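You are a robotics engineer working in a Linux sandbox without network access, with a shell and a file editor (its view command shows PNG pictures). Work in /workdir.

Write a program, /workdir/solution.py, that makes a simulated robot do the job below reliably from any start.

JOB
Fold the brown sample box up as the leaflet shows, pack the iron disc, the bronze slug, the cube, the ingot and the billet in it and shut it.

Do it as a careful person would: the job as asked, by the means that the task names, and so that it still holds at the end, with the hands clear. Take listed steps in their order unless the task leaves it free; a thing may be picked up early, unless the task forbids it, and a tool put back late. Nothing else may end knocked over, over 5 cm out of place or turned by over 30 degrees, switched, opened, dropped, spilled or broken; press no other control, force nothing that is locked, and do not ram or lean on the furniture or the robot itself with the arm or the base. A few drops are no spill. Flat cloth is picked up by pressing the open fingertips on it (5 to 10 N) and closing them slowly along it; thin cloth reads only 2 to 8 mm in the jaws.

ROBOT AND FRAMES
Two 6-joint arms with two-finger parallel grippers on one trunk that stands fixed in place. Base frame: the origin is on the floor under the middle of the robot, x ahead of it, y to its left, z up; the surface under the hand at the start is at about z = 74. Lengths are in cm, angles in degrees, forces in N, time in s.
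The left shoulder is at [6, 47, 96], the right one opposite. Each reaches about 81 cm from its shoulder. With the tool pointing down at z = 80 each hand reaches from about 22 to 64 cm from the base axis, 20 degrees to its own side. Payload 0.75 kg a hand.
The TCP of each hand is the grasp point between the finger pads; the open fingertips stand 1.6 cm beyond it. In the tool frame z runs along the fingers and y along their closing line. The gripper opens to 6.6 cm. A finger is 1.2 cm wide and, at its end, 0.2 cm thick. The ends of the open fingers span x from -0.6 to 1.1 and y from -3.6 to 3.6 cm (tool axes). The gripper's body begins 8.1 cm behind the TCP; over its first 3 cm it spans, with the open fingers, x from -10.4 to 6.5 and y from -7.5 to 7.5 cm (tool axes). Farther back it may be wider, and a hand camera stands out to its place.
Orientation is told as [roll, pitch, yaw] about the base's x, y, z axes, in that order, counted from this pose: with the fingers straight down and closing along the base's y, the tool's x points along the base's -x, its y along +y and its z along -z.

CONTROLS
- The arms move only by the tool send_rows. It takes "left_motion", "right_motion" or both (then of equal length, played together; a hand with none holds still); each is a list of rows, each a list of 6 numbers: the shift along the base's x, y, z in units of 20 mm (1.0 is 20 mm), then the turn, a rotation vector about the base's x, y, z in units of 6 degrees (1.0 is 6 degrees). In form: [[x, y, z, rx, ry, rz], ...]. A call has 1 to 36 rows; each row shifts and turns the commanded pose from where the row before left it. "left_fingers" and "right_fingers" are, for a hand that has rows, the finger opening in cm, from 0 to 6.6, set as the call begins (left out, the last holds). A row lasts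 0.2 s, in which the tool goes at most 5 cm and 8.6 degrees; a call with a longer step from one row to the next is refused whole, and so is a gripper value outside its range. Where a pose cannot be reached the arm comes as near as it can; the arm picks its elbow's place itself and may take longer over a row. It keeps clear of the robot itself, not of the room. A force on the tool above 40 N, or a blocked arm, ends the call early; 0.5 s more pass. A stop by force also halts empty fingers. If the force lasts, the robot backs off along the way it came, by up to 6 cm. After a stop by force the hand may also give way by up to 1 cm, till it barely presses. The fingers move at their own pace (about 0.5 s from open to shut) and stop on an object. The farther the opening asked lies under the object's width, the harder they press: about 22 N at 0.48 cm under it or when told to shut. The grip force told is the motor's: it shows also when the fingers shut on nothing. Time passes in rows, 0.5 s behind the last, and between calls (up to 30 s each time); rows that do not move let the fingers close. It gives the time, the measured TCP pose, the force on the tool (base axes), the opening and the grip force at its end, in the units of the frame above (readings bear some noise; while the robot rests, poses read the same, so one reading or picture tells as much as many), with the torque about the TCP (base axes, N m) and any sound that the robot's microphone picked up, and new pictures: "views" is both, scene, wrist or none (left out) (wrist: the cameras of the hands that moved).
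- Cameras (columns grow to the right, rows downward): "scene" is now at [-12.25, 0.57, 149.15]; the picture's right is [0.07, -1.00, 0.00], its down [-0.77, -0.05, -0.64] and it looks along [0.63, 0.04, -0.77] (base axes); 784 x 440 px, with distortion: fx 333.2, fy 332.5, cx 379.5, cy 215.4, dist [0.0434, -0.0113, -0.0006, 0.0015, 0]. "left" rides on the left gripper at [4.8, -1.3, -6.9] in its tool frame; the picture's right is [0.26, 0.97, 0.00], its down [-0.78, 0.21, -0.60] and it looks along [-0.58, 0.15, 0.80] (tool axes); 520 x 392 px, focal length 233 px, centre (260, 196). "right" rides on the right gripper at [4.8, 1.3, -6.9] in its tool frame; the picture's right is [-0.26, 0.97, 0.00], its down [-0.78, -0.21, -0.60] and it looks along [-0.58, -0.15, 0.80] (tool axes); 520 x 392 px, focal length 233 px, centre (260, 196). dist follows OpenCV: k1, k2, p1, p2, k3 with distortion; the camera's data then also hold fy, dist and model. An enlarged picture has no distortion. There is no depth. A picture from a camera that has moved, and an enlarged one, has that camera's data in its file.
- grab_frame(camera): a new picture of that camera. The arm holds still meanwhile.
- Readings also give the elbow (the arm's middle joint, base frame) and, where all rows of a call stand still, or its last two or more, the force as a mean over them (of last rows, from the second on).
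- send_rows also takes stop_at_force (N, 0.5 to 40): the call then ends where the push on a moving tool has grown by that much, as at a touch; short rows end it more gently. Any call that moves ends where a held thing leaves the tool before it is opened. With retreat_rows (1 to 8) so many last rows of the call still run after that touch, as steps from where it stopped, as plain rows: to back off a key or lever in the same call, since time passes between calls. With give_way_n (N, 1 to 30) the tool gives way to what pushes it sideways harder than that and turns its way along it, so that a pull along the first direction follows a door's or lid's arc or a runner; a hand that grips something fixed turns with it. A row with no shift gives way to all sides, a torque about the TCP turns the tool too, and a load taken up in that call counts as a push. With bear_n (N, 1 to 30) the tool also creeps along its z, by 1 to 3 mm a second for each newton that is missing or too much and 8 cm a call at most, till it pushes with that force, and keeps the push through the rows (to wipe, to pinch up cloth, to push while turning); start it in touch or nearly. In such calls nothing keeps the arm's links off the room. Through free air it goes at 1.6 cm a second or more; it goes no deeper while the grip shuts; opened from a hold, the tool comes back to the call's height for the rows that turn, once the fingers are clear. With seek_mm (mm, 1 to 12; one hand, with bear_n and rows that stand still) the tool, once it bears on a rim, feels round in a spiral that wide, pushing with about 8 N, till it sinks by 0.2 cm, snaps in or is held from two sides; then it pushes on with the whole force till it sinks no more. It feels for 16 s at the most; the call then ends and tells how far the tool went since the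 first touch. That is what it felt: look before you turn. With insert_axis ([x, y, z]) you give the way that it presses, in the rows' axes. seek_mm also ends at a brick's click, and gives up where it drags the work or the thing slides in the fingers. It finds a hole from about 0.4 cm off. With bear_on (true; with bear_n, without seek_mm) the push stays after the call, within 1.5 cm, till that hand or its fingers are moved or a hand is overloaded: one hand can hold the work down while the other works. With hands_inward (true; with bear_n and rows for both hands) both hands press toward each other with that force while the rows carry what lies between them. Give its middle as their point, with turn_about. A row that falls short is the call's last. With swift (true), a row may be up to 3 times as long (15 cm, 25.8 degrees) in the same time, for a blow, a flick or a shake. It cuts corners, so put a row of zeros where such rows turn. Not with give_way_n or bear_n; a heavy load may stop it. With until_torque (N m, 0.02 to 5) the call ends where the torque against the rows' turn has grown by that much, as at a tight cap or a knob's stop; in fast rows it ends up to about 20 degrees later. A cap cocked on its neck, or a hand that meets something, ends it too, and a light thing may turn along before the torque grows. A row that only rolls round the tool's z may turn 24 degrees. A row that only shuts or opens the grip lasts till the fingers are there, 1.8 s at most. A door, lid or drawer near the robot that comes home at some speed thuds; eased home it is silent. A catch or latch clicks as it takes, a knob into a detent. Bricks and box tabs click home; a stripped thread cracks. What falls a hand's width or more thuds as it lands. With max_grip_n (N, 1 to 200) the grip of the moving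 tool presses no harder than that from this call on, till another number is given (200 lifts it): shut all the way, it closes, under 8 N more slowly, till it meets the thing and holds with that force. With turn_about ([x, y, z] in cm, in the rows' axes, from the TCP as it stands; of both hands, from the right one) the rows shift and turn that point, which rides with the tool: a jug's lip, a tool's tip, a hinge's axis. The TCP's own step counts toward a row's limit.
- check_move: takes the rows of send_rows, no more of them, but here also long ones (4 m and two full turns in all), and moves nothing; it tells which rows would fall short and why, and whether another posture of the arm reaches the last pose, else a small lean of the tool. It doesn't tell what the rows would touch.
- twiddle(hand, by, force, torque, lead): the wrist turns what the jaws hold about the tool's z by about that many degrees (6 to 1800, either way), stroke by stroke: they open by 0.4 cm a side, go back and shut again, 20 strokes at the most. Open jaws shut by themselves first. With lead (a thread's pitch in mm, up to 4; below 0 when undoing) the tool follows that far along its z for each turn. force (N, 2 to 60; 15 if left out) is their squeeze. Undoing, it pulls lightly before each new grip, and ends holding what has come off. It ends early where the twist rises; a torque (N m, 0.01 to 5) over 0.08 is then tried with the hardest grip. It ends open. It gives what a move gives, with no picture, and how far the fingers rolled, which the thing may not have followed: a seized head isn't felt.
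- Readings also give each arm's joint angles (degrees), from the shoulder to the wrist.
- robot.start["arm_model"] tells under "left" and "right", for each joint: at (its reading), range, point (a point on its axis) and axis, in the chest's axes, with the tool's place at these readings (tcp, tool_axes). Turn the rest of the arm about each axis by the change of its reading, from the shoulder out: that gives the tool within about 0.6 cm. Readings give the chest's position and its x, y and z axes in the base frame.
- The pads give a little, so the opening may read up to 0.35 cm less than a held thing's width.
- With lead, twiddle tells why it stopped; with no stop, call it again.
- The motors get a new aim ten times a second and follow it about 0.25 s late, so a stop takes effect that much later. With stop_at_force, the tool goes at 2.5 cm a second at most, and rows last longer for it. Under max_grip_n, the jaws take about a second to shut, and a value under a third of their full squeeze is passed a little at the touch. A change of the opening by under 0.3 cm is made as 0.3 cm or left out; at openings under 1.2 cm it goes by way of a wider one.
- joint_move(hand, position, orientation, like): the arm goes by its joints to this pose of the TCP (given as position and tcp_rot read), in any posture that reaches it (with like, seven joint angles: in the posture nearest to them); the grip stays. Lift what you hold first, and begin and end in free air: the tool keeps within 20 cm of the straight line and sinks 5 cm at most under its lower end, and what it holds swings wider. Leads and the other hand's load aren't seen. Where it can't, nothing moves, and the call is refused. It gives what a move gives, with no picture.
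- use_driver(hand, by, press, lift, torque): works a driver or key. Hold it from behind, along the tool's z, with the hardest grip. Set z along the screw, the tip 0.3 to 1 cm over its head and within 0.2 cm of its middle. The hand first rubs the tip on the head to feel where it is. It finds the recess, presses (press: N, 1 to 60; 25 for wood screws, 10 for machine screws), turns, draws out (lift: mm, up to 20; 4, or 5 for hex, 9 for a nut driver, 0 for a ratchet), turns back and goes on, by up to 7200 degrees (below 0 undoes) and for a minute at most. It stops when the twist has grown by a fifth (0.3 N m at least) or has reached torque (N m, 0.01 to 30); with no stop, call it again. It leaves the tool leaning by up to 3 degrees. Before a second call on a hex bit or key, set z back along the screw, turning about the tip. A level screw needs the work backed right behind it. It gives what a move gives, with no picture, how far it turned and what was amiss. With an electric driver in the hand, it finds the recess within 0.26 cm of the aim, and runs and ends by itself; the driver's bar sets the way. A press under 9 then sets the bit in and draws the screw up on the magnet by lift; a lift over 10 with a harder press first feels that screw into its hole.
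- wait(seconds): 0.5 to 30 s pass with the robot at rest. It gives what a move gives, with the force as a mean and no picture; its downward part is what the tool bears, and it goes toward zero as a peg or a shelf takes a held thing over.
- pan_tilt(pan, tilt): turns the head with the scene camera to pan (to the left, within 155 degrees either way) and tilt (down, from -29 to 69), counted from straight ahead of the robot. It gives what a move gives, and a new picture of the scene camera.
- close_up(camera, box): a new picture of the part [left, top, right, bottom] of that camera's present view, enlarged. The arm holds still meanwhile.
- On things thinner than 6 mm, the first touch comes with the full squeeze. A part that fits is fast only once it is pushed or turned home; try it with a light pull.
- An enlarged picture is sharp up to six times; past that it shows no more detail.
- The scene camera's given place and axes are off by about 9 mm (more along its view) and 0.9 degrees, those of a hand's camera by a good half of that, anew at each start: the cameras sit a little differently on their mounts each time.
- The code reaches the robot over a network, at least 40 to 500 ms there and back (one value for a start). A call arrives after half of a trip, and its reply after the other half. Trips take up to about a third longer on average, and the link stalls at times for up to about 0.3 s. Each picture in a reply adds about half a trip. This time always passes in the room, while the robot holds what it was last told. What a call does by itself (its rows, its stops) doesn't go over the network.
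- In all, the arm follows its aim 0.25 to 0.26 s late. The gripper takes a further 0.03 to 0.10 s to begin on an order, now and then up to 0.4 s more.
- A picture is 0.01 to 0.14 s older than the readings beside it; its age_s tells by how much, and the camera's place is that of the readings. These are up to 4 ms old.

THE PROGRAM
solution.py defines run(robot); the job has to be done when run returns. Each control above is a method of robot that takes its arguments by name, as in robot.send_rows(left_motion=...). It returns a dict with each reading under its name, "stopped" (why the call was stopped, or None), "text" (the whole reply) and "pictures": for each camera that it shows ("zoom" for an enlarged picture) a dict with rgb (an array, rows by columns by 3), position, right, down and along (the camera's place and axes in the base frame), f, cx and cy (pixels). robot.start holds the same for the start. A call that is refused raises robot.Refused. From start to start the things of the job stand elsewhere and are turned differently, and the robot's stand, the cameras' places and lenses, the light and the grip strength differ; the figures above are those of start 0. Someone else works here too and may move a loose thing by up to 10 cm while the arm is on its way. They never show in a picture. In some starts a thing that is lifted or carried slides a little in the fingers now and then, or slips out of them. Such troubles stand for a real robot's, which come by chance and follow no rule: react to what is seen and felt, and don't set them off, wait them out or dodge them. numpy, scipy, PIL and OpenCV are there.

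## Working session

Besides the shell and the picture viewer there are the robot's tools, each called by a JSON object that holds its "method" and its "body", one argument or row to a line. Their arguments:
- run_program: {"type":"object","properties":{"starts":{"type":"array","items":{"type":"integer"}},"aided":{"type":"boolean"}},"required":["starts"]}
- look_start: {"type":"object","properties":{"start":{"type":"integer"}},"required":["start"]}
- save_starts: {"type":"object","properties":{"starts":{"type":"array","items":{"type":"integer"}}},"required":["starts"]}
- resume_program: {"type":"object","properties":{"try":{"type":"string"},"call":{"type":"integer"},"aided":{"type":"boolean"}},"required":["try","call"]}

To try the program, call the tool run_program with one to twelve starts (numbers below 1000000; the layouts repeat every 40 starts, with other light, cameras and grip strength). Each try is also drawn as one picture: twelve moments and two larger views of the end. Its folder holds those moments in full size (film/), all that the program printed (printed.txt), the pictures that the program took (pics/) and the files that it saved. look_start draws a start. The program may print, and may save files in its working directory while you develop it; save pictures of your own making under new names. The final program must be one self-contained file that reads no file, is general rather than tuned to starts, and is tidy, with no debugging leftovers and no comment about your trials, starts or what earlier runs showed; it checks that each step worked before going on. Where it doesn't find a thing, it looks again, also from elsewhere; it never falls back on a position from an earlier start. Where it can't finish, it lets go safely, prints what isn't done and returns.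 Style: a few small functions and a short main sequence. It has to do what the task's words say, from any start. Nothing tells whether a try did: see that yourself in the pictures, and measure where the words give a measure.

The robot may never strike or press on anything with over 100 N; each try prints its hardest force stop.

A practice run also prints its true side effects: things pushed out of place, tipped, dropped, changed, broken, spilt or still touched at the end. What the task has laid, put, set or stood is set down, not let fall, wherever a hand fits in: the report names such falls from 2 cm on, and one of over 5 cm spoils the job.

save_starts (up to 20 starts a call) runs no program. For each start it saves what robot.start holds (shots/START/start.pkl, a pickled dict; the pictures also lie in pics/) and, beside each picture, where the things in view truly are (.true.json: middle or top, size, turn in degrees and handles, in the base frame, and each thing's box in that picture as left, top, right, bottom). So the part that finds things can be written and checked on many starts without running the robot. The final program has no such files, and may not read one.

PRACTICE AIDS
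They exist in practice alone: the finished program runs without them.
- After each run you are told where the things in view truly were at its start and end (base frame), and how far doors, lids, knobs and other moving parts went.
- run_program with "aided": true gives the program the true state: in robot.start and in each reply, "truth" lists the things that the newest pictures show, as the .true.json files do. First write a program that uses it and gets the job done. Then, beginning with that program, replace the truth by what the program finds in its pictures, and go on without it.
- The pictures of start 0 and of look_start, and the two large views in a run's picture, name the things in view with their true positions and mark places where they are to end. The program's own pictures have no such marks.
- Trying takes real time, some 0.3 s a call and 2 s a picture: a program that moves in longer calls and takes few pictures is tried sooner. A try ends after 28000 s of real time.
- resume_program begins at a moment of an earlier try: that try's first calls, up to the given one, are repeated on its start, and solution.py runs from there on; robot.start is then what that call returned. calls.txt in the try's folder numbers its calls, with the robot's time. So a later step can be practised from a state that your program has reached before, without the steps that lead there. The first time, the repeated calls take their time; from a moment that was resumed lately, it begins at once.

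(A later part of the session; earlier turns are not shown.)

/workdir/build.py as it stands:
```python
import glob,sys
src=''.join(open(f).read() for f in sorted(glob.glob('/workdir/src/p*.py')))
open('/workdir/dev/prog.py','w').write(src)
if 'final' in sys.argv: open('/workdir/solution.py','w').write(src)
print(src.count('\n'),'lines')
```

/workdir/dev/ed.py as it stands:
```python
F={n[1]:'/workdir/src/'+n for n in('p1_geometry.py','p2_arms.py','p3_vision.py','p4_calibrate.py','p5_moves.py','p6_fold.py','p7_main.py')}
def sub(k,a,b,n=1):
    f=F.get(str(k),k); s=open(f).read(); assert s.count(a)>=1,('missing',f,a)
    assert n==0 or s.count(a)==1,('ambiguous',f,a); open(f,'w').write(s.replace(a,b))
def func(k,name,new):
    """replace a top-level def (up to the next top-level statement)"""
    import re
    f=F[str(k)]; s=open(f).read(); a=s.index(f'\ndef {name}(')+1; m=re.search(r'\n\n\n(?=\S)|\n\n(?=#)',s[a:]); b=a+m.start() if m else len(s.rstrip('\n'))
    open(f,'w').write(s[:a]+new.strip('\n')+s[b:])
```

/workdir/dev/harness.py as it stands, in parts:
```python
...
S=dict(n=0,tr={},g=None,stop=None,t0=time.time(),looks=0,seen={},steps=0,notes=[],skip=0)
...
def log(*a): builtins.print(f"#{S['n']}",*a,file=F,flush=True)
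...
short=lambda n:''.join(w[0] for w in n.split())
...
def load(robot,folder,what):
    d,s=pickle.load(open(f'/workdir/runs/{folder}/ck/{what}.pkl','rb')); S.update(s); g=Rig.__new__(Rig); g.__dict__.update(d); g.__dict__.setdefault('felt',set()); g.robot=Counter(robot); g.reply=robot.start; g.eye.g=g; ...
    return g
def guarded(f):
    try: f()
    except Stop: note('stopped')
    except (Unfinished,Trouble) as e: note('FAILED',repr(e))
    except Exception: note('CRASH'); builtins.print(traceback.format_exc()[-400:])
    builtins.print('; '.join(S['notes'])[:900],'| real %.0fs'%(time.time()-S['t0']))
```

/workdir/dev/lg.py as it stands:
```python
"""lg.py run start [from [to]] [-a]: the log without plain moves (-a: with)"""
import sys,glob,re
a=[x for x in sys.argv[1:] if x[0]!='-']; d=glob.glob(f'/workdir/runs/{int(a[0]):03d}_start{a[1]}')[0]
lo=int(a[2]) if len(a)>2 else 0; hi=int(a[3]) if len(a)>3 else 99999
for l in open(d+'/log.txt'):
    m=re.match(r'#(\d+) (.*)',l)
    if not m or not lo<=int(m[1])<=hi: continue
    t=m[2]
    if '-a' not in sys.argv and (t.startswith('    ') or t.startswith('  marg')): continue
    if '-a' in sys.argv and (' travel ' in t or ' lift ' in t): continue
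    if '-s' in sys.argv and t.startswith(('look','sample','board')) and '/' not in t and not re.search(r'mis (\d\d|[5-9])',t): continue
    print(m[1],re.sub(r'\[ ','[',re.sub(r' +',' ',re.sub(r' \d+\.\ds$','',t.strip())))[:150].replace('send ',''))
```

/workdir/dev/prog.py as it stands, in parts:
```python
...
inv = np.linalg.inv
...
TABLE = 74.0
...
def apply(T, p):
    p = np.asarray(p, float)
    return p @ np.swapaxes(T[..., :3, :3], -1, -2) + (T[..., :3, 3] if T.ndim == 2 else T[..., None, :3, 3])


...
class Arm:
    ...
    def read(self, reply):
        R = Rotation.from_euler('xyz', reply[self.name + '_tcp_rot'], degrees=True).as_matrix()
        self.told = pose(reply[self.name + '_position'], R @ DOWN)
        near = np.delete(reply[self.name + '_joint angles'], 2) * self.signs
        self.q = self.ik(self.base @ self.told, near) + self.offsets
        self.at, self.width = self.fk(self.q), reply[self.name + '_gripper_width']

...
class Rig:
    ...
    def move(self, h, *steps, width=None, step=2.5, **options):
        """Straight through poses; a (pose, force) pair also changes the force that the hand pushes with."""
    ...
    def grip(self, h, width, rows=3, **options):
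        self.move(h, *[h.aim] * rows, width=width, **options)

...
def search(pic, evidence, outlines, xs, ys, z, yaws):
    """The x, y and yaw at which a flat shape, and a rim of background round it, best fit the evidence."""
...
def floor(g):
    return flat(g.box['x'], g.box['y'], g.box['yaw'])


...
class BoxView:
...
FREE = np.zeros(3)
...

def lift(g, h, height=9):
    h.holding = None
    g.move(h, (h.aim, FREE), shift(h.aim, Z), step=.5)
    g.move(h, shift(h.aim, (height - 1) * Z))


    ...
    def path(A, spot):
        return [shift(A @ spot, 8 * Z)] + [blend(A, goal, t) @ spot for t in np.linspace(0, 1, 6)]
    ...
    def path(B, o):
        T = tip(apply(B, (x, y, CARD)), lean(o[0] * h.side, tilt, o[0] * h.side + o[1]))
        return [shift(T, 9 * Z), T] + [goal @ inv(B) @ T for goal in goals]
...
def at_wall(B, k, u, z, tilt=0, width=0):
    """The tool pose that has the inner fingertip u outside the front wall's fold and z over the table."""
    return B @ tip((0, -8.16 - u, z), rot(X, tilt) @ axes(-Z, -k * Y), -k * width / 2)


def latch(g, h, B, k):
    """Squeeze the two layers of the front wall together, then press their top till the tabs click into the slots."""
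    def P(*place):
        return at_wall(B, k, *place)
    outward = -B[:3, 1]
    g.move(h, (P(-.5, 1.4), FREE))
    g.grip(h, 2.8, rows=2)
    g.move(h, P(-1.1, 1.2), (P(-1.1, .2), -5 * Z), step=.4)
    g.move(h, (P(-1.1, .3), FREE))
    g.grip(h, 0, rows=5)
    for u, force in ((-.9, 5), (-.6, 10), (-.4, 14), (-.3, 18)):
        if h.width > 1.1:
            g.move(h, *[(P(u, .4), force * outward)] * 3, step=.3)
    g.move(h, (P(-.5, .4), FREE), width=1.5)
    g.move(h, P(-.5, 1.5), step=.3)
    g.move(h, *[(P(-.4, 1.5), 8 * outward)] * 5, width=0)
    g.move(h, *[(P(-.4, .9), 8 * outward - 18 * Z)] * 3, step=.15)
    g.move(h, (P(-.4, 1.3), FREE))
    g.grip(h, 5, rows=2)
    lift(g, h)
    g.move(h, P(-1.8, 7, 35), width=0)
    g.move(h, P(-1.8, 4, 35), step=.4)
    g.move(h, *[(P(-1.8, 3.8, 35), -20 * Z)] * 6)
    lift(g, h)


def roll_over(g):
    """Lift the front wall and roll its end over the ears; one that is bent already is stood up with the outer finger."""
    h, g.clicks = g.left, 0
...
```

```bash
cd /workdir && cat > dev/ro.py <<'E'
import glob,re,sys
for d in sorted(sum([glob.glob(f'runs/{r}_start*') for r in sys.argv[1:]],[])):
    L=open(d+'/log.txt').read().split('\n'); on=False; out=[]; cur=None
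    for l in L:
        if 'STEP roll' in l or 'RETRY roll' in l: on=True; cur=dict(st=[],click=[]); out.append(cur)
        elif 'STEP' in l: on=False
        if not on: continue
        m=re.search(r'look (\S+) (\S+) (\S+) d\[\s*(\S+)\s+(\S+)\s+(\S+?)\s*\]',l)
        if m and not cur['st']: cur['box']=[float(x) for x in m.groups()]
        if 'HEARD' in l: cur['click'].append(len(cur['st']))
        m=re.search(r'send l (latch|grip|roll_over) e \[(.*?)\] F \[(.*?)\] w (\S+) at \[(.*?)\]',l)
        if m: cur['st'].append((m[1],[float(x) for x in m[3].split()],float(m[4]),[float(x) for x in m[5].split()]))
    for c in out:
        if len(c['st'])<14: continue
        b=c['box']; st=c['st']; y=b[1]-b[4]
        i=[k for k,s in enumerate(st) if 1.4<s[2]<1.6]
        if not i: continue
        i=i[0]
        f=lambda s:'%.1f,%.1f w%.2f'%(s[3][1]-y,s[3][2]-74,s[2])
        print(d[5:].replace('_start',' ').ljust(7),'err %4.1f %4.1f %4.1f'%tuple(b[3:]),'n',i-8,'|',f(st[i-1]),'|',f(st[i+2]),'|',f(st[i+3]),'Fz %2.0f'%st[i+3][1][2],'|',f(st[-1]),'click',[k-i for k in c['click']])
E
python3 dev/ro.py 095 096 097
```

```text
095 0   err  0.0  0.2 -0.0 n 2 | 7.9,1.9 w0.84 | 8.1,2.5 w0.84 | 8.1,2.5 w0.84 Fz 23 | 7.5,5.4 w0.00 click [2]
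095 18  err  0.1  0.1 -1.1 n 2 | 8.0,1.9 w0.82 | 8.1,2.5 w0.84 | 8.1,2.5 w0.84 Fz 22 | 7.6,5.4 w0.00 click [3]
095 3   err -0.8 -0.3 -1.2 n 1 | 7.4,1.9 w0.85 | 7.6,2.4 w0.83 | 7.6,2.4 w0.83 Fz 20 | 7.0,5.4 w0.00 click [2]
096 0   err -0.1  0.2 -0.5 n 1 | 7.8,1.8 w0.84 | 8.1,2.6 w0.84 | 8.1,2.6 w0.84 Fz 16 | 7.5,5.4 w0.00 click [3]
096 1   err -0.1 -0.2 -0.1 n 1 | 7.5,1.9 w0.82 | 7.7,2.8 w0.82 | 7.7,2.7 w0.82 Fz 20 | 7.0,5.4 w0.00 click [3]
096 15  err -0.3  0.0  0.4 n 2 | 7.8,1.8 w0.88 | 8.1,2.5 w0.84 | 8.1,2.5 w0.84 Fz 20 | 7.5,5.3 w0.00 click [2]
096 3   err -0.8 -0.3 -0.7 n 0 | 7.2,1.8 w0.83 | 7.6,2.6 w0.83 | 7.7,2.5 w0.83 Fz 22 | 7.1,5.3 w0.00 click [8]
096 5   err -0.5 -0.7 -1.4 n 0 | 6.9,1.9 w0.83 | 7.2,2.7 w0.83 | 7.2,2.7 w0.83 Fz 21 | 6.8,5.4 w0.00 click [10]
096 6   err  0.4  0.3  0.1 n 0 | 7.9,1.9 w0.82 | 8.1,2.7 w0.82 | 8.1,2.7 w0.82 Fz 19 | 8.9,2.0 w3.43 click []
096 8   err  0.2 -0.4 -0.7 n 0 | 7.2,1.9 w0.82 | 7.5,2.5 w0.82 | 7.5,2.4 w0.82 Fz 18 | 7.0,5.5 w0.00 click [8]
097 0   err -0.1  0.2 -0.5 n 2 | 7.9,1.9 w0.84 | 8.1,2.7 w0.84 | 8.1,2.7 w0.84 Fz 16 | 7.7,5.5 w0.00 click [2]
097 10  err -0.1  0.1  0.1 n 3 | 8.1,1.9 w0.86 | 8.0,2.9 w0.85 | 8.1,2.8 w0.85 Fz 22 | 7.4,5.4 w0.00 click [3]
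097 11  err  0.4 -0.2 -0.3 n 1 | 7.5,1.9 w0.83 | 7.6,2.9 w0.83 | 7.7,2.9 w0.83 Fz 19 | 7.1,5.5 w0.00 click [7]
097 12  err  0.3 -0.0 -0.2 n 2 | 7.9,1.9 w0.86 | 8.0,2.9 w0.86 | 8.0,2.8 w0.86 Fz 22 | 7.4,5.4 w0.00 click [2]
097 14  err -0.5 -0.3 -0.6 n 0 | 7.2,1.9 w0.99 | 7.6,2.7 w0.82 | 7.6,2.7 w0.82 Fz 23 | 7.1,5.5 w0.00 click [2]
097 16  err -0.1  0.2  0.2 n 1 | 7.8,1.9 w0.84 | 8.2,2.4 w0.84 | 8.2,2.3 w0.84 Fz 16 | 7.6,5.3 w0.00 click [7]
097 17  err -0.4 -0.1  0.0 n 0 | 7.5,1.8 w0.81 | 7.8,2.9 w0.81 | 7.8,2.9 w0.81 Fz 19 | 7.3,5.5 w0.00 click []
097 17  err -1.0 -0.1  1.0 n 0 | 7.7,1.8 w0.81 | 7.8,2.9 w0.81 | 7.8,2.9 w0.81 Fz 24 | 7.3,5.5 w0.00 click []
097 17  err -1.0 -0.1  0.7 n 0 | 7.7,1.8 w0.81 | 7.9,2.7 w0.81 | 7.8,2.6 w0.81 Fz 21 | 7.3,5.4 w0.00 click [8]
097 19  err  0.0 -0.7 -0.4 n 1 | 7.0,1.8 w0.82 | 7.2,2.8 w0.82 | 7.2,2.8 w0.82 Fz 19 | 6.7,5.5 w0.00 click [7]
097 2   err  0.5 -0.1 -0.8 n 1 | 7.7,1.9 w0.85 | 7.9,2.8 w0.83 | 7.9,2.8 w0.83 Fz 23 | 7.3,5.5 w0.00 click [2]
097 4   err  0.3  0.3  0.1 n 1 | 8.1,1.9 w0.81 | 8.3,3.0 w0.83 | 8.3,3.0 w0.83 Fz 24 | 7.6,5.5 w0.00 click []
097 4   err -0.2  0.3  0.8 n 0 | 7.9,1.9 w0.83 | 8.1,2.9 w0.83 | 8.1,2.9 w0.83 Fz 21 | 7.6,5.6 w0.00 click []
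097 4   err -0.3  0.3  1.1 n 0 | 7.9,1.9 w0.83 | 8.2,2.8 w0.81 | 8.2,2.8 w0.83 Fz 19 | 7.6,5.5 w0.00 click []
097 7   err  0.3 -0.2 -0.7 n 0 | 7.3,1.9 w0.82 | 7.6,2.8 w0.82 | 7.6,2.8 w0.82 Fz 19 | 7.2,5.7 w0.00 click []
097 7   err -0.2 -0.3  0.8 n 0 | 7.4,1.9 w0.83 | 7.6,2.9 w0.82 | 7.6,2.9 w0.82 Fz 19 | 7.1,5.5 w0.00 click [7]
097 9   err -0.0 -0.3 -0.8 n 1 | 6.9,1.9 w2.38 | 7.7,1.9 w1.51 | 7.6,2.7 w1.55 Fz -3 | 7.0,5.4 w0.00 click [5]
```

```bash
cd /workdir && cat >> dev/harness.py <<'E'
def truth(g,label,names,cams=('scene','right','left')):
    got={}
    for c in cams:
        g.robot.grab_frame(camera=c)
        got.update({n:S['tr'][n]['now'] for n in names if n in S['fresh']})
        if len(got)==len(names): break
    h=g.left; log('T',label,' '.join('%s %.1f'%(short(n),got[n]) for n in names if n in got),'w',h.width,'clicks',g.clicks,apply(inv(floor(g)),h.at[:3,3]).round(2))
def which(robot,run,what):
    """the start whose checkpoint has these arm postures"""
    import glob
    for f in glob.glob(f'/workdir/runs/{run}_start*/ck/{what}.pkl'):
        d,s=pickle.load(open(f,'rb'))
        if all(np.abs(d[n].told[:3,3]-robot.start[n+'_position']).max()<.06 for n in('left','right')): return f.split('/')[3]
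E
cat > solution.py <<'E'
import sys; sys.path.insert(0,'/workdir/dev')
from harness import *
import prog
N=['front wall','wall top','inner wall','left front ear','right front ear','left side','right side']
def latch(g,h,B,k):
    def P(*place): return at_wall(B,k,*place)
    outward=-B[:3,1]
    def T(l):
        truth(g,l,N[:3])
    g.move(h,(P(-.5,1.4),FREE)); g.grip(h,2.8,rows=2); T('2.8')
    g.move(h,P(-1.1,1.2),(P(-1.1,.2),-5*Z),step=.4); g.move(h,(P(-1.1,.3),FREE)); T('down')
    g.grip(h,0,rows=5); T('shut')
    for u,force in ((-.9,5),(-.6,10),(-.4,14),(-.3,18)):
        if h.width>1.1: g.move(h,*[(P(u,.4),force*outward)]*3,step=.3); T('push')
    truth(g,'all',N)
    g.move(h,(P(-.5,.4),FREE),width=1.5); T('1.5')
    g.move(h,P(-.5,1.5),step=.3); T('up')
    g.move(h,*[(P(-.4,1.5),8*outward)]*5,width=0); T('regrip')
    g.move(h,*[(P(-.4,.9),8*outward-18*Z)]*3,step=.15); T('pressed')
    if not g.clicks: g.move(h,*[(P(-.5,.9),-8*outward-18*Z)]*3,step=.15); T('inward')
    if not g.clicks: g.move(h,*[(P(-.5,.6),-8*outward-18*Z)]*5,step=.15,max_grip_n=12); T('12N')
    if not g.clicks: g.move(h,*[(P(-.5,.4),-8*outward-12*Z)]*5,step=.15,max_grip_n=6); T('6N')
    if not g.clicks: g.move(h,*[(P(-.7,.4),-8*outward)]*3,width=1.5,max_grip_n=200); T('open')
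    raise Stop
prog.latch=latch
def run(robot):
    what='roll the front wall over'
    g=load(robot,which(robot,'097',what),what)
    guarded(lambda: prog.roll_over(g))
E
echo
```

```text
(no output)
```

{"method": "resume_program", "body": {
  "try": "097_start4",
  "call": 236,
  "aided": true
}}

```text
start 4: the program ran to its end; ended at 399 s after 36 calls; force stops 0; side effects: samples tray was pushed out of place; sample box is still touched; sample box front is still touched; sample box inner is still touched; sample box right side is still touched; picture: runs/098_start4/film.png
truly, at the start (base frame, cm): brown sample box middle [45.2, -17.6, 74.1], turned 174.0 degrees; iron disc middle [44.6, 26.7, 75.9], turned 35.0 degrees; brown sample box inside top [45.1, -17.7, 74.3], turned 174.0 degrees; bronze slug middle [42.1, 18.0, 75.9], turned 42.0 degrees; cube middle [50.7, 21.0, 76.0], turned 49.0 degrees; ingot middle [48.2, 12.3, 75.9], turned 56.0 degrees; billet middle [56.8, 15.2, 75.9], turned 63.0 degrees; brown sample box right side middle [33.8, -16.4, 74.1], turned to 0.0 degrees (shut 90.0, open 0.0); brown sample box right front ear middle [34.9, -5.8, 74.1], turned to -0.0 degrees (shut 90.0, open 0.0); brown sample box front wall middle [46.2, -7.2, 74.1], turned to -0.0 degrees (shut 90.0, open 0.0); brown sample box wall top middle [46.5, -4.6, 74.1], turned to -0.0 degrees (shut 90.0, open 0.0); brown sample box right back ear middle [32.8, -26.7, 74.1], turned to 0.0 degrees (shut 90.0, open 0.0); brown sample box inner wall middle [46.8, -2.1, 74.1], turned to 0.0 degrees (shut 90.0, open 0.0); brown sample box back wall middle [44.1, -27.9, 74.1], turned to -0.0 degrees (shut 90.0, open 0.0); round robin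 board middle [48.0, 18.0, 74.5], turned 47.0 degrees; brown sample box left side middle [56.5, -18.7, 74.1], turned to 0.0 degrees (shut 90.0, open 0.0)
truly, at the end (base frame, cm): brown sample box middle [41.8, -6.8, 74.1], turned 179.0 degrees; iron disc middle [40.7, 40.6, 75.9], turned 35.0 degrees; brown sample box inside top [41.8, -7.0, 74.3], turned 179.0 degrees; bronze slug middle [38.3, 31.9, 75.9], turned 42.0 degrees; cube middle [46.8, 34.9, 76.0], turned 49.0 degrees; ingot middle [44.4, 26.2, 75.9], turned 56.0 degrees; brown sample box front wall middle [41.9, 1.3, 76.4], turned to 90.1 degrees (shut 90.0, open 0.0); brown sample box inner wall middle [41.9, 0.7, 76.5], turned to 99.8 degrees (shut 90.0, open 0.0); brown sample box wall top middle [41.9, 1.0, 78.7], turned to 80.7 degrees (shut 90.0, open 0.0); brown sample box right back ear middle [32.4, -17.0, 76.4], turned to -3.0 degrees (shut 90.0, open 0.0); brown sample box left front ear middle [48.2, 0.9, 76.5], turned to 89.7 degrees (shut 90.0, open 0.0); brown sample box right side middle [32.6, -6.7, 76.4], turned to 90.2 degrees (shut 90.0, open 0.0); brown sample box right front ear middle [35.6, 1.1, 76.4], turned to 89.7 degrees (shut 90.0, open 0.0); brown sample box back wall middle [41.6, -17.2, 74.1], turned to 0.0 degrees (shut 90.0, open 0.0); brown sample box left side middle [51.0, -7.0, 76.4], turned to 88.8 degrees (shut 90.0, open 0.0); brown sample box right lid wing middle [31.1, -27.3, 74.2], turned to 0.0 degrees (shut 90.0, open 0.0)
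truly, parts that move: brown sample box right side turns from 90 (shut) to 0 (open) degrees: 0 at the start, 0 to 141.8 on the way, 90.2 at the end; brown sample box right front ear turns from 90 (shut) to 0 (open) degrees: -0 at the start, -16 to 126.6 on the way, 89.7 at the end; brown sample box front wall turns from 90 (shut) to 0 (open) degrees: -0 at the start, -0 to 90.1 on the way, 90.1 at the end; brown sample box wall top turns from 90 (shut) to 0 (open) degrees: -0 at the start, -0 to 97.6 on the way, 80.7 at the end; brown sample box right back ear turns from 90 (shut) to 0 (open) degrees: 0 at the start, -15.9 to 0 on the way, -3 at the end; brown sample box inner wall turns from 90 (shut) to 0 (open) degrees: 0 at the start, 0 to 108.6 on the way, 99.8 at the end; brown sample box back wall turns from 90 (shut) to 0 (open) degrees: -0 at the start, -1.4 to 1.1 on the way, 0 at the end; brown sample box left side turns from 90 (shut) to 0 (open) degrees: 0 at the start, -0.6 to 140 on the way, 88.8 at the end
#272 stopped | real 708s
```

```bash
cd /workdir; grep -E " T |HEARD|latch" runs/098_start4/log.txt | cut -c1-170; grep -n "click" runs/098_start4/calls.txt | head; tail -40 runs/098_start4/calls.txt | cut -c1-120
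```

```text
#250     send l latch e [-0.4 -0.1 -0.1] F [-9.  7.  2.] w 5.02 at [42.1  1.  77. ]
#252 T 2.8 fw 88.5 wt 96.8 iw 58.2 w 2.86 clicks 0 [ 0.07 -7.36  3.05]
#253     send l latch e [-0.2 -0.1 -0. ] F [ 5. -6. 15.] w 2.68 at [42.2  0.4 75.9]
#254     send l latch e [-0.2 -0.1 -0.1] F [-0.  1.  4.] w 2.7 at [42.2  0.4 75.9]
#255 T down fw 88.5 wt 96.8 iw 59.4 w 2.7 clicks 0 [-0.18 -6.99  1.89]
#257 T shut fw 88.5 wt 84.8 iw 79.1 w 2.07 clicks 0 [-0.23 -7.22  1.89]
#258     send l latch e [-0.   0.5 -0.2] F [-3. -3. 12.] w 0.81 at [42.4  1.2 75.9]
#259 T push fw 90.0 wt 71.6 iw 108.6 w 0.81 clicks 0 [-0.3  -7.78  1.88]
#260 T all fw 90.0 wt 71.6 iw 108.6 lfe 89.6 rfe 89.6 ls 88.4 rs 90.1 w 0.81 clicks 0 [-0.3  -7.78  1.88]
#261     send l latch e [ 0.2  0.1 -0.2] F [ 0. -1. -2.] w 1.51 at [42.7  1.2 75.9]
#262 T 1.5 fw 89.5 wt 77.5 iw 101.3 w 1.51 clicks 0 [-0.58 -7.81  1.93]
#263     send l latch e [ 0.2  0.3 -0.3] F [ 6. -6. -3.] w 1.51 at [42.6  1.3 76.9]
#264 T up fw 89.5 wt 78.6 iw 100.3 w 1.51 clicks 0 [-0.53 -7.93  2.93]
#265     send l latch e [ 0.1  0.2 -0.2] F [  3. -14.   5.] w 0.83 at [42.5  1.3 77. ]
#266 T regrip fw 89.6 wt 79.6 iw 100.9 w 0.83 clicks 0 [-0.46 -7.92  2.98]
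#267     send l latch e [0.1 0.2 0.4] F [-1. -8. 20.] w 0.83 at [42.5  1.4 77. ]
#268 T pressed fw 89.6 wt 79.7 iw 100.8 w 0.83 clicks 0 [-0.47 -7.94  2.95]
#269     send l latch e [0.1 0.2 0.4] F [ 8.  2. 23.] w 0.83 at [42.5  1.3 77. ]
#270 T inward fw 89.9 wt 79.8 iw 100.7 w 0.83 clicks 0 [-0.45 -7.9   2.95]
#271 HEARD : click, click
#271     send l latch e [ 0.   0.2 -0.1] F [ 4.  5. 17.] w 0.9 at [42.4  1.3 76.2]
#272 T 12N fw 90.1 wt 80.7 iw 99.8 w 0.9 clicks 1 [-0.37 -7.9   2.2 ]
233 351.6 s send_rows
234 353.6 s joint_move
235 355.6 s joint_move
236 355.7 s close_up
237 355.9 s close_up
238 358.4 s joint_move
239 358.4 s close_up
240 359.9 s send_rows
241 361.3 s send_rows
242 363.3 s send_rows
243 365.5 s send_rows
244 365.6 s close_up
245 368.1 s joint_move
246 368.2 s close_up
247 369.6 s send_rows
248 374.6 s send_rows
249 379.2 s send_rows
250 380.0 s send_rows
251 381.2 s send_rows
252 381.3 s grab_frame
253 383.0 s send_rows
254 383.8 s send_rows
255 383.9 s grab_frame
256 385.8 s send_rows
257 385.9 s grab_frame
258 387.3 s send_rows
259 387.4 s grab_frame
260 387.6 s grab_frame
261 389.1 s send_rows
262 389.1 s grab_frame
263 390.6 s send_rows
264 390.7 s grab_frame
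265 392.6 s send_rows
266 392.7 s grab_frame
267 394.7 s send_rows
268 394.8 s grab_frame
269 396.5 s send_rows
270 396.6 s grab_frame
271 398.4 s send_rows
272 398.6 s grab_frame
```

```bash
cd /workdir && python3 - <<'E'
s=open('solution.py').read()
a=s.index("    g.move(h,(P(-.5,1.4),FREE))"); b=s.index("prog.latch=")
s=s[:a]+'''    g.move(h,(P(-.5,1.4),FREE)); g.grip(h,2.8,rows=2)
    g.move(h,P(-1.1,1.2),(P(-1.1,.2),-5*Z),step=.4); g.move(h,(P(-1.1,.3),FREE))
    g.grip(h,0,rows=5)
    for u,force in ((-.9,5),(-.6,10),(-.4,14),(-.3,18)):
        if h.width>1.1: g.move(h,*[(P(u,.4),force*outward)]*3,step=.3)
    T('squeezed')
    for grip,out in ((12,0),(12,6),(15,6),(9,6),(18,6)):
        g.move(h,(P(-.5,.5),FREE),width=1.5)
        g.move(h,P(-.5,2.2),step=.3); T('up')
        g.move(h,*[(P(-.45,2.2),out*outward)]*6,width=0,max_grip_n=grip); T('regrip')
        g.move(h,*[(P(-.45,.7),out*outward-20*Z)]*3,step=.2); T(f'slid {grip} {out}')
    g.move(h,(P(-.5,.7),FREE)); g.grip(h,5,rows=2,max_grip_n=200); T('open')
    lift(g,h)
    g.move(h,P(-1.8,7,35),width=0); T('over')
    g.move(h,P(-1.8,4,35),step=.4); T('touch')
    for f in (8,14,20):
        g.move(h,*[(P(-1.8,3.8,35),-f*Z)]*4); T(f'flank {f}')
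    lift(g,h); T('end')
    raise Stop
'''+s[b:]
open('solution.py','w').write(s)
E
```

```text
(no output)
```

{"method": "resume_program", "body": {
  "try": "097_start4",
  "call": 236,
  "aided": true
}}

```text
start 4: the program ran to its end; ended at 395 s after 27 calls; force stops 1, the hardest at 40 N; side effects: samples tray was pushed out of place; sample box is still touched; picture: runs/099_start4/film.png
truly, at the start (base frame, cm): brown sample box middle [45.2, -17.6, 74.1], turned 174.0 degrees; iron disc middle [44.6, 26.7, 75.9], turned 35.0 degrees; brown sample box inside top [45.1, -17.7, 74.3], turned 174.0 degrees; bronze slug middle [42.1, 18.0, 75.9], turned 42.0 degrees; cube middle [50.7, 21.0, 76.0], turned 49.0 degrees; ingot middle [48.2, 12.3, 75.9], turned 56.0 degrees; billet middle [56.8, 15.2, 75.9], turned 63.0 degrees; brown sample box right side middle [33.8, -16.4, 74.1], turned to 0.0 degrees (shut 90.0, open 0.0); brown sample box right front ear middle [34.9, -5.8, 74.1], turned to -0.0 degrees (shut 90.0, open 0.0); brown sample box front wall middle [46.2, -7.2, 74.1], turned to -0.0 degrees (shut 90.0, open 0.0); brown sample box wall top middle [46.5, -4.6, 74.1], turned to -0.0 degrees (shut 90.0, open 0.0); brown sample box right back ear middle [32.8, -26.7, 74.1], turned to 0.0 degrees (shut 90.0, open 0.0); brown sample box inner wall middle [46.8, -2.1, 74.1], turned to 0.0 degrees (shut 90.0, open 0.0); brown sample box back wall middle [44.1, -27.9, 74.1], turned to -0.0 degrees (shut 90.0, open 0.0); round robin board middle [48.0, 18.0, 74.5], turned 47.0 degrees; brown sample box left side middle [56.5, -18.7, 74.1], turned to 0.0 degrees (shut 90.0, open 0.0)
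truly, at the end (base frame, cm): brown sample box middle [41.9, -6.9, 74.1], turned 179.0 degrees; iron disc middle [40.7, 40.6, 75.9], turned 35.0 degrees; brown sample box inside top [41.9, -7.1, 74.3], turned 179.0 degrees; bronze slug middle [38.3, 31.9, 75.9], turned 42.0 degrees; cube middle [46.8, 34.9, 76.0], turned 49.0 degrees; ingot middle [44.4, 26.2, 75.9], turned 56.0 degrees; billet middle [53.0, 29.2, 75.9], turned 63.0 degrees; brown sample box front wall middle [42.1, 1.3, 76.4], turned to 89.6 degrees (shut 90.0, open 0.0); brown sample box inner wall middle [42.1, 0.6, 76.6], turned to 100.8 degrees (shut 90.0, open 0.0); brown sample box wall top middle [42.1, 1.0, 78.7], turned to 78.9 degrees (shut 90.0, open 0.0); brown sample box right back ear middle [32.4, -17.0, 76.4], turned to -3.0 degrees (shut 90.0, open 0.0); brown sample box right side middle [32.8, -6.7, 76.4], turned to 90.5 degrees (shut 90.0, open 0.0); brown sample box left front ear middle [48.4, 0.8, 76.5], turned to 89.6 degrees (shut 90.0, open 0.0); brown sample box right front ear middle [35.8, 1.1, 76.4], turned to 89.6 degrees (shut 90.0, open 0.0); brown sample box back wall middle [41.7, -17.3, 74.2], turned to 0.0 degrees (shut 90.0, open 0.0); brown sample box left side middle [51.1, -7.1, 76.4], turned to 88.8 degrees (shut 90.0, open 0.0)
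truly, parts that move: brown sample box right side turns from 90 (shut) to 0 (open) degrees: 0 at the start, 0 to 90.5 on the way, 90.5 at the end; brown sample box right front ear turns from 90 (shut) to 0 (open) degrees: -0 at the start, -0 to 89.7 on the way, 89.6 at the end; brown sample box front wall turns from 90 (shut) to 0 (open) degrees: -0 at the start, -0 to 90.2 on the way, 89.6 at the end; brown sample box wall top turns from 90 (shut) to 0 (open) degrees: -0 at the start, -0 to 97.6 on the way, 78.9 at the end; brown sample box right back ear turns from 90 (shut) to 0 (open) degrees: 0 at the start, -3.1 to 0 on the way, -3 at the end; brown sample box inner wall turns from 90 (shut) to 0 (open) degrees: 0 at the start, 0 to 109.8 on the way, 100.8 at the end; brown sample box back wall turns from 90 (shut) to 0 (open) degrees: -0 at the start, -0.1 to -0 on the way, 0 at the end; brown sample box left side turns from 90 (shut) to 0 (open) degrees: 0 at the start, 0 to 90.1 on the way, 88.8 at the end
#263 FAILED Trouble('stopped in row 2 (left hand): the force on the tool passed its limit at 40 N (the readings are | real 98s
```

```bash
cd /workdir; grep -E " T |HEARD|STOP" runs/099_start4/log.txt | cut -c1-170
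```

```text
#255 T squeezed fw 90.0 wt 70.4 iw 109.8 w 0.81 clicks 0 [-0.36 -7.63  1.89]
#258 T up fw 89.7 wt 69.7 iw 108.3 w 1.51 clicks 0 [-0.49 -7.73  4.08]
#260 T regrip fw 89.9 wt 70.6 iw 109.5 w 0.85 clicks 0 [-0.41 -7.81  3.98]
#261 HEARD : click, click
#262 T slid 12 0 fw 90.2 wt 80.0 iw 100.5 w 0.88 clicks 1 [-0.52 -7.75  3.32]
#263 STOP send_rows stopped in row 2 (left hand): the force on the tool passed its limit at 40 N (the readings are from after the stop); the commanded pose is now the mea
```

```bash
cd /workdir && python3 - <<'E'
import sys; sys.path.insert(0,'dev')
from ed import *
func(6,'latch','''
def latch(g, h, B, k):
    """Squeeze the two layers of the front wall together and stroke the inner one down till its tabs click home."""
    def P(*place):
        return at_wall(B, k, *place)
    outward = -B[:3, 1]
    g.move(h, (P(-.5, 1.4), FREE))
    g.grip(h, 2.8, rows=2)
    g.move(h, P(-1.1, 1.2), (P(-1.1, .2), -5 * Z), step=.4)
    g.move(h, (P(-1.1, .3), FREE))
    g.grip(h, 0, rows=5)
    for u, force in ((-.9, 5), (-.6, 10), (-.4, 14), (-.3, 18)):
        if h.width > 1.1:
            g.move(h, *[(P(u, .4), force * outward)] * 3, step=.3)
    for squeeze, force in ((12, 0), (12, 5), (15, 5), (10, 0)):
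        if not g.clicks:
            relax(g, h)
            g.move(h, P(-.5, h.aim[2, 3] - TABLE - 1.7), P(-.5, 2.2), width=1.5, step=.3)
            g.move(h, *[(P(-.45, 2.2), force * outward)] * 6, width=0, max_grip_n=squeeze)
            g.move(h, *[(P(-.45, .7), force * outward - 20 * Z)] * 3, step=.2)
    relax(g, h)
    g.grip(h, 5, rows=2, max_grip_n=200)
    lift(g, h)
    g.move(h, P(-1.8, 7, 35), width=0)
    g.move(h, P(-1.8, 4, 35), step=.4)
    g.move(h, *[(P(-1.8, 3.8, 35), -20 * Z)] * 6)
    lift(g, h)
''')
sub(5,'''def lift(g, h, height=9):''','''def relax(g, h):
    """Stop pushing, and stay where the hand has got to."""
    g.move(h, *[(h.at, FREE)] * 2)


def lift(g, h, height=9):''')
E
python3 build.py; cat > solution.py <<'E'
import sys; sys.path.insert(0,'/workdir/dev')
from harness import *
import prog
N=['front wall','wall top','inner wall']
_r,_l=prog.relax,prog.lift
def relax(g,h): truth(g,'before relax',N); _r(g,h); truth(g,'relaxed',N)
def lift(g,h,*a): truth(g,'before lift',N); _l(g,h,*a); truth(g,'lifted',N)
prog.relax=relax; prog.lift=lift
def run(robot):
    what='roll the front wall over'
    g=load(robot,which(robot,'097',what),what)
    guarded(lambda: prog.roll_over(g))
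E
```

```text
1477 lines
```

{"method": "resume_program", "body": {
  "try": "097_start4",
  "call": 236,
  "aided": true
}}

```text
start 4: the program ran to its end; ended at 418 s after 47 calls; force stops 0; side effects: samples tray was pushed out of place; picture: runs/100_start4/film.png
truly, at the start (base frame, cm): brown sample box middle [45.2, -17.6, 74.1], turned 174.0 degrees; iron disc middle [44.6, 26.7, 75.9], turned 35.0 degrees; brown sample box inside top [45.1, -17.7, 74.3], turned 174.0 degrees; bronze slug middle [42.1, 18.0, 75.9], turned 42.0 degrees; cube middle [50.7, 21.0, 76.0], turned 49.0 degrees; ingot middle [48.2, 12.3, 75.9], turned 56.0 degrees; billet middle [56.8, 15.2, 75.9], turned 63.0 degrees; brown sample box right side middle [33.8, -16.4, 74.1], turned to 0.0 degrees (shut 90.0, open 0.0); brown sample box right front ear middle [34.9, -5.8, 74.1], turned to -0.0 degrees (shut 90.0, open 0.0); brown sample box front wall middle [46.2, -7.2, 74.1], turned to -0.0 degrees (shut 90.0, open 0.0); brown sample box wall top middle [46.5, -4.6, 74.1], turned to -0.0 degrees (shut 90.0, open 0.0); brown sample box right back ear middle [32.8, -26.7, 74.1], turned to 0.0 degrees (shut 90.0, open 0.0); brown sample box inner wall middle [46.8, -2.1, 74.1], turned to 0.0 degrees (shut 90.0, open 0.0); brown sample box back wall middle [44.1, -27.9, 74.1], turned to -0.0 degrees (shut 90.0, open 0.0); round robin board middle [48.0, 18.0, 74.5], turned 47.0 degrees; brown sample box left side middle [56.5, -18.7, 74.1], turned to 0.0 degrees (shut 90.0, open 0.0)
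truly, at the end (base frame, cm): brown sample box middle [43.0, -6.7, 74.1], turned 179.0 degrees; iron disc middle [40.7, 40.6, 75.9], turned 35.0 degrees; brown sample box inside top [43.0, -6.9, 74.3], turned 179.0 degrees; bronze slug middle [38.3, 31.9, 75.9], turned 42.0 degrees; cube middle [46.8, 34.9, 76.0], turned 49.0 degrees; ingot middle [44.4, 26.2, 75.9], turned 56.0 degrees; billet middle [53.0, 29.2, 75.9], turned 63.0 degrees; brown sample box right back ear middle [33.5, -16.9, 76.4], turned to -3.0 degrees (shut 90.0, open 0.0); brown sample box wall top middle [43.1, 1.1, 78.7], turned to 83.1 degrees (shut 90.0, open 0.0); brown sample box right side middle [33.8, -6.6, 76.4], turned to 90.3 degrees (shut 90.0, open 0.0); brown sample box inner wall middle [43.1, 0.7, 76.5], turned to 95.9 degrees (shut 90.0, open 0.0); brown sample box front wall middle [43.1, 1.5, 76.4], turned to 89.4 degrees (shut 90.0, open 0.0); brown sample box right front ear middle [36.8, 1.2, 76.4], turned to 89.6 degrees (shut 90.0, open 0.0); brown sample box left front ear middle [49.4, 1.0, 76.5], turned to 89.6 degrees (shut 90.0, open 0.0); brown sample box back wall middle [42.8, -17.2, 74.1], turned to -0.0 degrees (shut 90.0, open 0.0); brown sample box left side middle [52.2, -6.9, 76.4], turned to 88.8 degrees (shut 90.0, open 0.0)
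truly, parts that move: brown sample box right side turns from 90 (shut) to 0 (open) degrees: 0 at the start, 0 to 90.3 on the way, 90.3 at the end; brown sample box right front ear turns from 90 (shut) to 0 (open) degrees: -0 at the start, -0 to 89.6 on the way, 89.6 at the end; brown sample box front wall turns from 90 (shut) to 0 (open) degrees: -0 at the start, -0 to 90.1 on the way, 89.4 at the end; brown sample box wall top turns from 90 (shut) to 0 (open) degrees: -0 at the start, -0 to 97.5 on the way, 83.1 at the end; brown sample box right back ear turns from 90 (shut) to 0 (open) degrees: 0 at the start, -3.1 to 0 on the way, -3 at the end; brown sample box inner wall turns from 90 (shut) to 0 (open) degrees: 0 at the start, 0 to 109.7 on the way, 95.9 at the end; brown sample box back wall turns from 90 (shut) to 0 (open) degrees: -0 at the start, -0.1 to 0.1 on the way, -0 at the end; brown sample box left side turns from 90 (shut) to 0 (open) degrees: 0 at the start, 0 to 90.1 on the way, 88.8 at the end
 | real 140s
```

```bash
cd /workdir; grep -E " T |HEARD|STOP|latch|relax" runs/100_start4/log.txt | cut -c1-130
```

```text
#250     send l latch e [-0.4 -0.1 -0.1] F [-9.  7.  1.] w 5.02 at [42.   0.9 77. ]
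#252     send l latch e [-0.1 -0.1 -0. ] F [ 3. -2. 11.] w 2.74 at [42.2  0.4 75.9]
#253     send l latch e [-0.1 -0.1 -0.1] F [ 6. -6.  5.] w 2.74 at [42.2  0.4 75.9]
#255     send l latch e [-0.1  0.  -0.2] F [-0. -8.  8.] w 2.02 at [42.3  0.7 75.9]
#256     send l latch e [-0.   0.3 -0.2] F [-8. -2.  4.] w 0.83 at [42.3  1.2 75.9]
#257 T before relax fw 89.9 wt 71.4 iw 108.8 w 0.83 clicks 0 [-0.33 -7.87  1.88]
#258     send l relax e [ 0.  0. -0.] F [ 1. -3.  7.] w 0.83 at [42.3  1.2 75.9]
#259 T relaxed fw 89.9 wt 71.5 iw 108.7 w 0.83 clicks 0 [-0.33 -7.87  1.88]
#260     send l latch e [0.1 0.1 0.3] F [  8. -10.  -2.] w 1.51 at [42.5  1.1 78.2]
#261     send l latch e [0.1 0.2 0.3] F [ 5. -4.  0.] w 0.85 at [42.5  1.2 78.2]
#262 HEARD : click, click
#262     send l latch e [0.2 0.1 0.9] F [-5.  9. 25.] w 0.9 at [42.5  1.2 77.3]
#263 T before relax fw 90.0 wt 80.0 iw 100.5 w 0.9 clicks 1 [-0.53 -7.86  3.35]
#264     send l relax e [-0.1  0.1 -0.1] F [-2.  1. -1.] w 0.86 at [42.5  1.3 77.3]
#265 T relaxed fw 89.6 wt 80.0 iw 100.5 w 0.86 clicks 1 [-0.46 -7.92  3.27]
#267 T before lift fw 89.5 wt 79.7 iw 99.2 w 5.06 clicks 1 [-0.56 -7.93  3.28]
#270 T lifted fw 89.5 wt 79.7 iw 99.2 w 5.06 clicks 1 [-0.45 -8.   12.31]
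#271     send l latch e [-0.1  0.1 -0.2] F [ 6. -5. -2.] w 0.0 at [42.2  0.8 82.2]
#272     send l latch e [-0.1  0.   0.1] F [-0.  1.  4.] w 0.0 at [42.2  0.7 79.5]
#273     send l latch e [-0.1  0.   0.3] F [ 6. -6. 18.] w 0.0 at [42.2  0.7 79.5]
#274 T before lift fw 89.3 wt 82.6 iw 96.4 w 0.0 clicks 1 [-0.22 -7.38  5.46]
#277 T lifted fw 89.4 wt 83.1 iw 95.9 w 0.0 clicks 1 [-0.22 -7.34 13.89]
#280 T before lift fw 89.4 wt 83.1 iw 95.9 w 0.0 clicks 1 [-0.23 -7.28 14.1 ]
#283 T lifted fw 89.4 wt 83.1 iw 95.9 w 0.0 clicks 1 [-0.26 -7.26 14.28]
```

```bash
cd /workdir; python3 dev/lg.py 097 10 300 335 -a | grep -i "margin\|STEP\|PRINT" | cut -c1-150; echo; python3 - <<'E'
import glob,re,collections
import numpy as np
M=collections.defaultdict(list)
for d in sorted(glob.glob('/workdir/runs/09[67]_start*')):
    step='cal'; k=0
    for l in open(d+'/log.txt'):
        if 'STEP' in l: step=re.sub(r' t=.*','',l.split('STEP ')[1]).strip(); k=0
        if 'RETRY' in l: step=None
        m=re.search(r'margins (\w) \[(.*?)\]',l)
        if m and step: k+=1; M[step,m[1]].append(max(float(x) for x in m[2].split()))
for k,v in M.items():
    if min(v)<12: print(k,np.sort(v).astype(int)[:14])
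E
```

```text
300 STEP fold the left back ear in t=534
302 margins l [9. 10. 13. 13. 9. -4.] [-53. 49. 56. -9. 51. 21.]
313 margins r [6. -1. 13. 5. 7. 9.] [32. 51. 59. 30. 57. 19.]
320 STEP fold the right back ear in t=574
321 margins r [-11. -19. -3. -13. -2. -5.] [8. -30. 118. -0. 92. 8.]
321 PRINT fold the right back ear in: out of the right arm's reach
331 margins l [20. 20. 13. 12. 9. -4.] [-43. 32. 89. -26. 45. 63.]
335 margins r [-11. -19. -4. -12. -6. -5.] [8. -30. 118. -0. 93. 8.]
335 PRINT fold the right back ear in: out of the right arm's reach

('slide the board aside', 'l') [ 9 10 10 11 12 12 16 17 18 18 19 20 20 20]
('lay the blank out', 'r') [ 5 10 11 16 18 20 20 20 20 20 20 20 20 20]
('crease the left side', 'r') [7 7 7 7 7 7 7 7 7 7 7 7 7 7]
('raise the left side', 'r') [ 8  9  9 10 10 10 10 10 11 11 11 11 11 11]
('crease the right side', 'r') [-1  1  2  2  2  2  3  3  3  3  4  4  4  4]
('raise the right side', 'r') [10 12 12 13 13 13 13 13 13 13 13 14 14 14]
('fold the right front ear in', 'l') [10 11 11 11 11 12 12 12 12 12 12 12 12 12]
('roll the front wall over', 'l') [5 5 6 6 6 6 6 6 6 6 7 7 7 7]
('fold the left back ear in', 'l') [11 11 11 12 12 12 12 12 12 12 13 13 13 13]
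('fold the right back ear in', 'r') [-2  3  4  5  5  6  6  6  6  6  6  7  7  7]
('crease the back wall', 'l') [5 5 5 5 5 5 5 6 6 6 6 6 6 6]
('raise the back wall', 'r') [1 2 3 3 4 4 4 4 4 5 5 5 6 6]
('put the board back', 'l') [11 12 12 13 13 13 14 15 20 20 20 20 20]
```

```bash
cd /workdir && for s in 0 7 9 16 12; do echo "== $s"; a=$(grep -n "STEP crease the left wing" runs/097_start$s/log.txt | sed 's/.*#\([0-9]*\) .*/\1/'); python3 dev/lg.py 097 $s $((a+10)) $((a+62)) -a | grep "STEP\|RETRY\|lw \| grip \|PRINT" | cut -c1-110| awk '/STEP pack/{exit} {print}'; done 2>&1 | head -120
```

```text
== 0
412 r grip e [-0. 0. -0.1] F [-5. -0. 1.] w 2.01 at [49.9 -16.2 84.7]
415 look 39.2 5.0 180.5 d[-0.12 0.16 0.54] bw 32/30 lw 57/? mis 0.2
415 STEP fold the left wing t=713
422 r grip e [0.6 -0.4 0.2] F [11. 0. -0.] w 0.46 at [47.2 -17.5 83.3]
424 r grip e [0.3 -0.1 0.2] F [6. 2. -3.] w 6.57 at [46.9 -17.2 83.3]
427 look 38.9 4.7 177.8 d[-0.14 0.24 -0.21] bw 32/34 lw 85/? mis 0.3
427 RETRY fold the left wing
434 r grip e [0.2 -0.2 0. ] F [4. 2. 0.] w 0.49 at [45.5 -17.7 83.2]
436 r grip e [0.1 -0.1 0.1] F [2. 1. -2.] w 6.57 at [45.4 -17.6 83.3]
439 look 38.8 4.8 177.8 d[-0.16 0.15 -0.17] bw 32/32 lw 99/? mis 0.0
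439 STEP fold the flap t=761
455 r grip e [0.2 0. -0.1] F [-6. -4. 4.] w 0.19 at [42.8 -22.1 85.2]
459 r grip e [0.1 -0.1 -0.1] F [5. 3. -1.] w 2.01 at [42.7 -21.8 84. ]
== 7
433 r grip e [-0.1 0.1 -0.1] F [0. -1. 1.] w 1.97 at [49.9 -16.1 84.7]
436 look 39.2 4.9 180.8 d[0.31 -0.31 -0.15] bw 31/30 lw 49/? mis 0.1
436 STEP fold the left wing t=808
443 r grip e [0.8 -0.5 0.2] F [10. -2. 1.] w 0.0 at [47.6 -17.7 83.1]
445 r grip e [0.4 -0.2 0.3] F [4. 0. -1.] w 6.56 at [47.2 -17.4 83.2]
448 look 38.8 4.6 177.3 d[0.37 -0.3 0.31] bw 32/33 lw 80/? mis 0.2
448 RETRY fold the left wing
455 r grip e [0.4 -0.2 0. ] F [8. 2. 0.] w 0.46 at [45.4 -17.9 83.3]
457 r grip e [0. 0. -0.] F [3. 1. -2.] w 6.54 at [45. -17.7 83.2]
460 look 38.8 4.6 177.2 d[0.36 -0.28 0.25] bw 32/34 lw 97/? mis 0.2
460 STEP fold the flap t=858
476 r grip e [0.2 0.1 -0.1] F [-5. -2. 3.] w 0.19 at [42.5 -21.9 85.4]
480 r grip e [0.1 0.1 0.1] F [-0. -1. -1.] w 1.97 at [42.4 -21.5 84.3]
== 9
431 r grip e [0.1 -0.1 -0.2] F [-1. 0. 1.] w 2.02 at [49.9 -16.2 84.4]
434 look 39.2 5.2 180.6 d[0.06 -0.25 -0.45] bw 28/29 lw 50/? mis 0.0
434 STEP fold the left wing t=776
441 r grip e [0.9 -0.5 0.3] F [9. -1. 1.] w 0.14 at [46.8 -17.8 82.6]
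443 r grip e [0.2 -0. 0.2] F [3. 1. -2.] w 6.59 at [46.2 -17.4 82.5]
446 look 38.7 4.9 177.4 d[0.05 -0.3 -0.58] bw 31/32 lw 93/? mis 0.1
446 RETRY fold the left wing
453 r grip e [0.3 -0.2 -0.1] F [4. 1. 0.] w 0.47 at [45.3 -17.8 82.8]
455 r grip e [0.1 -0.1 -0.1] F [3. 1. -4.] w 6.59 at [45.1 -17.7 82.8]
458 look 38.7 4.9 177.4 d[0.05 -0.27 -0.59] bw 30/32 lw 100/? mis 0.2
458 STEP fold the flap t=830
474 r grip e [0.1 0.1 -0. ] F [-5. -2. 2.] w 0.22 at [42.4 -21.8 85.3]
478 r grip e [0. -0.1 -0.1] F [3. 2. -2.] w 2.02 at [42.3 -21.6 83.9]
== 16
422 r grip e [-0.1 0.1 -0.1] F [-1. 0. -1.] w 1.98 at [49.9 -16. 84.6]
425 look 39.2 5.1 180.8 d[-0.04 0.23 0.78] bw 29/29 lw 48/? mis 0.1
425 STEP fold the left wing t=880
432 r grip e [1. -0.5 0.5] F [10. -2. -2.] w 0.0 at [47.7 -17.8 82.9]
434 r grip e [0.7 -0.3 0.5] F [7. 0. -2.] w 6.56 at [47.4 -17.5 82.9]
437 look 38.5 4.7 175.1 d[-0.08 0.21 0.15] bw 37/37 lw 56/? mis 0.1
437 RETRY fold the left wing
447 r grip e [0.7 -0.6 0.1] F [11. -1. -1.] w 0.22 at [46.6 -17.2 84.2]
449 r grip e [0.1 -0.1 0.2] F [4. 0. -2.] w 6.58 at [46. -16.7 84.2]
452 look 39.0 4.9 174.6 d[-0.02 0.17 0.6 ] bw 37/37 lw 80/? mis 0.1
452 RETRY fold the left wing
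468 r grip e [0.6 -0.5 0.2] F [8. -1. 0.] w 0.32 at [45. -17.5 84.3]
470 r grip e [0. -0.1 0.2] F [2. 0. -2.] w 6.6 at [44.4 -17. 84.3]
== 12
427 r grip e [-0.1 0. -0.1] F [-0. -1. -1.] w 2.01 at [50. -16.2 84.6]
430 look 39.2 5.0 180.8 d[0.35 -0.01 -0.2 ] bw 30/29 lw 59/? mis 0.2
430 STEP fold the left wing t=771
437 r grip e [0.7 -0.4 0. ] F [9. 0. 0.] w 0.46 at [47.5 -17.6 82.8]
439 r grip e [0.3 -0. 0.2] F [2. 1. -2.] w 6.6 at [47.1 -17.2 82.9]
442 look 38.9 4.9 178.5 d[0.35 -0.03 0.52] bw 32/32 lw 89/? mis 0.5
442 STEP fold the flap t=796
458 r grip e [0.1 0.1 -0.1] F [-4. -2. 2.] w 0.2 at [42.4 -21.7 85.5]
462 r grip e [0. -0. -0.1] F [5. 3. -1.] w 2.01 at [42.4 -21.5 84.3]
```

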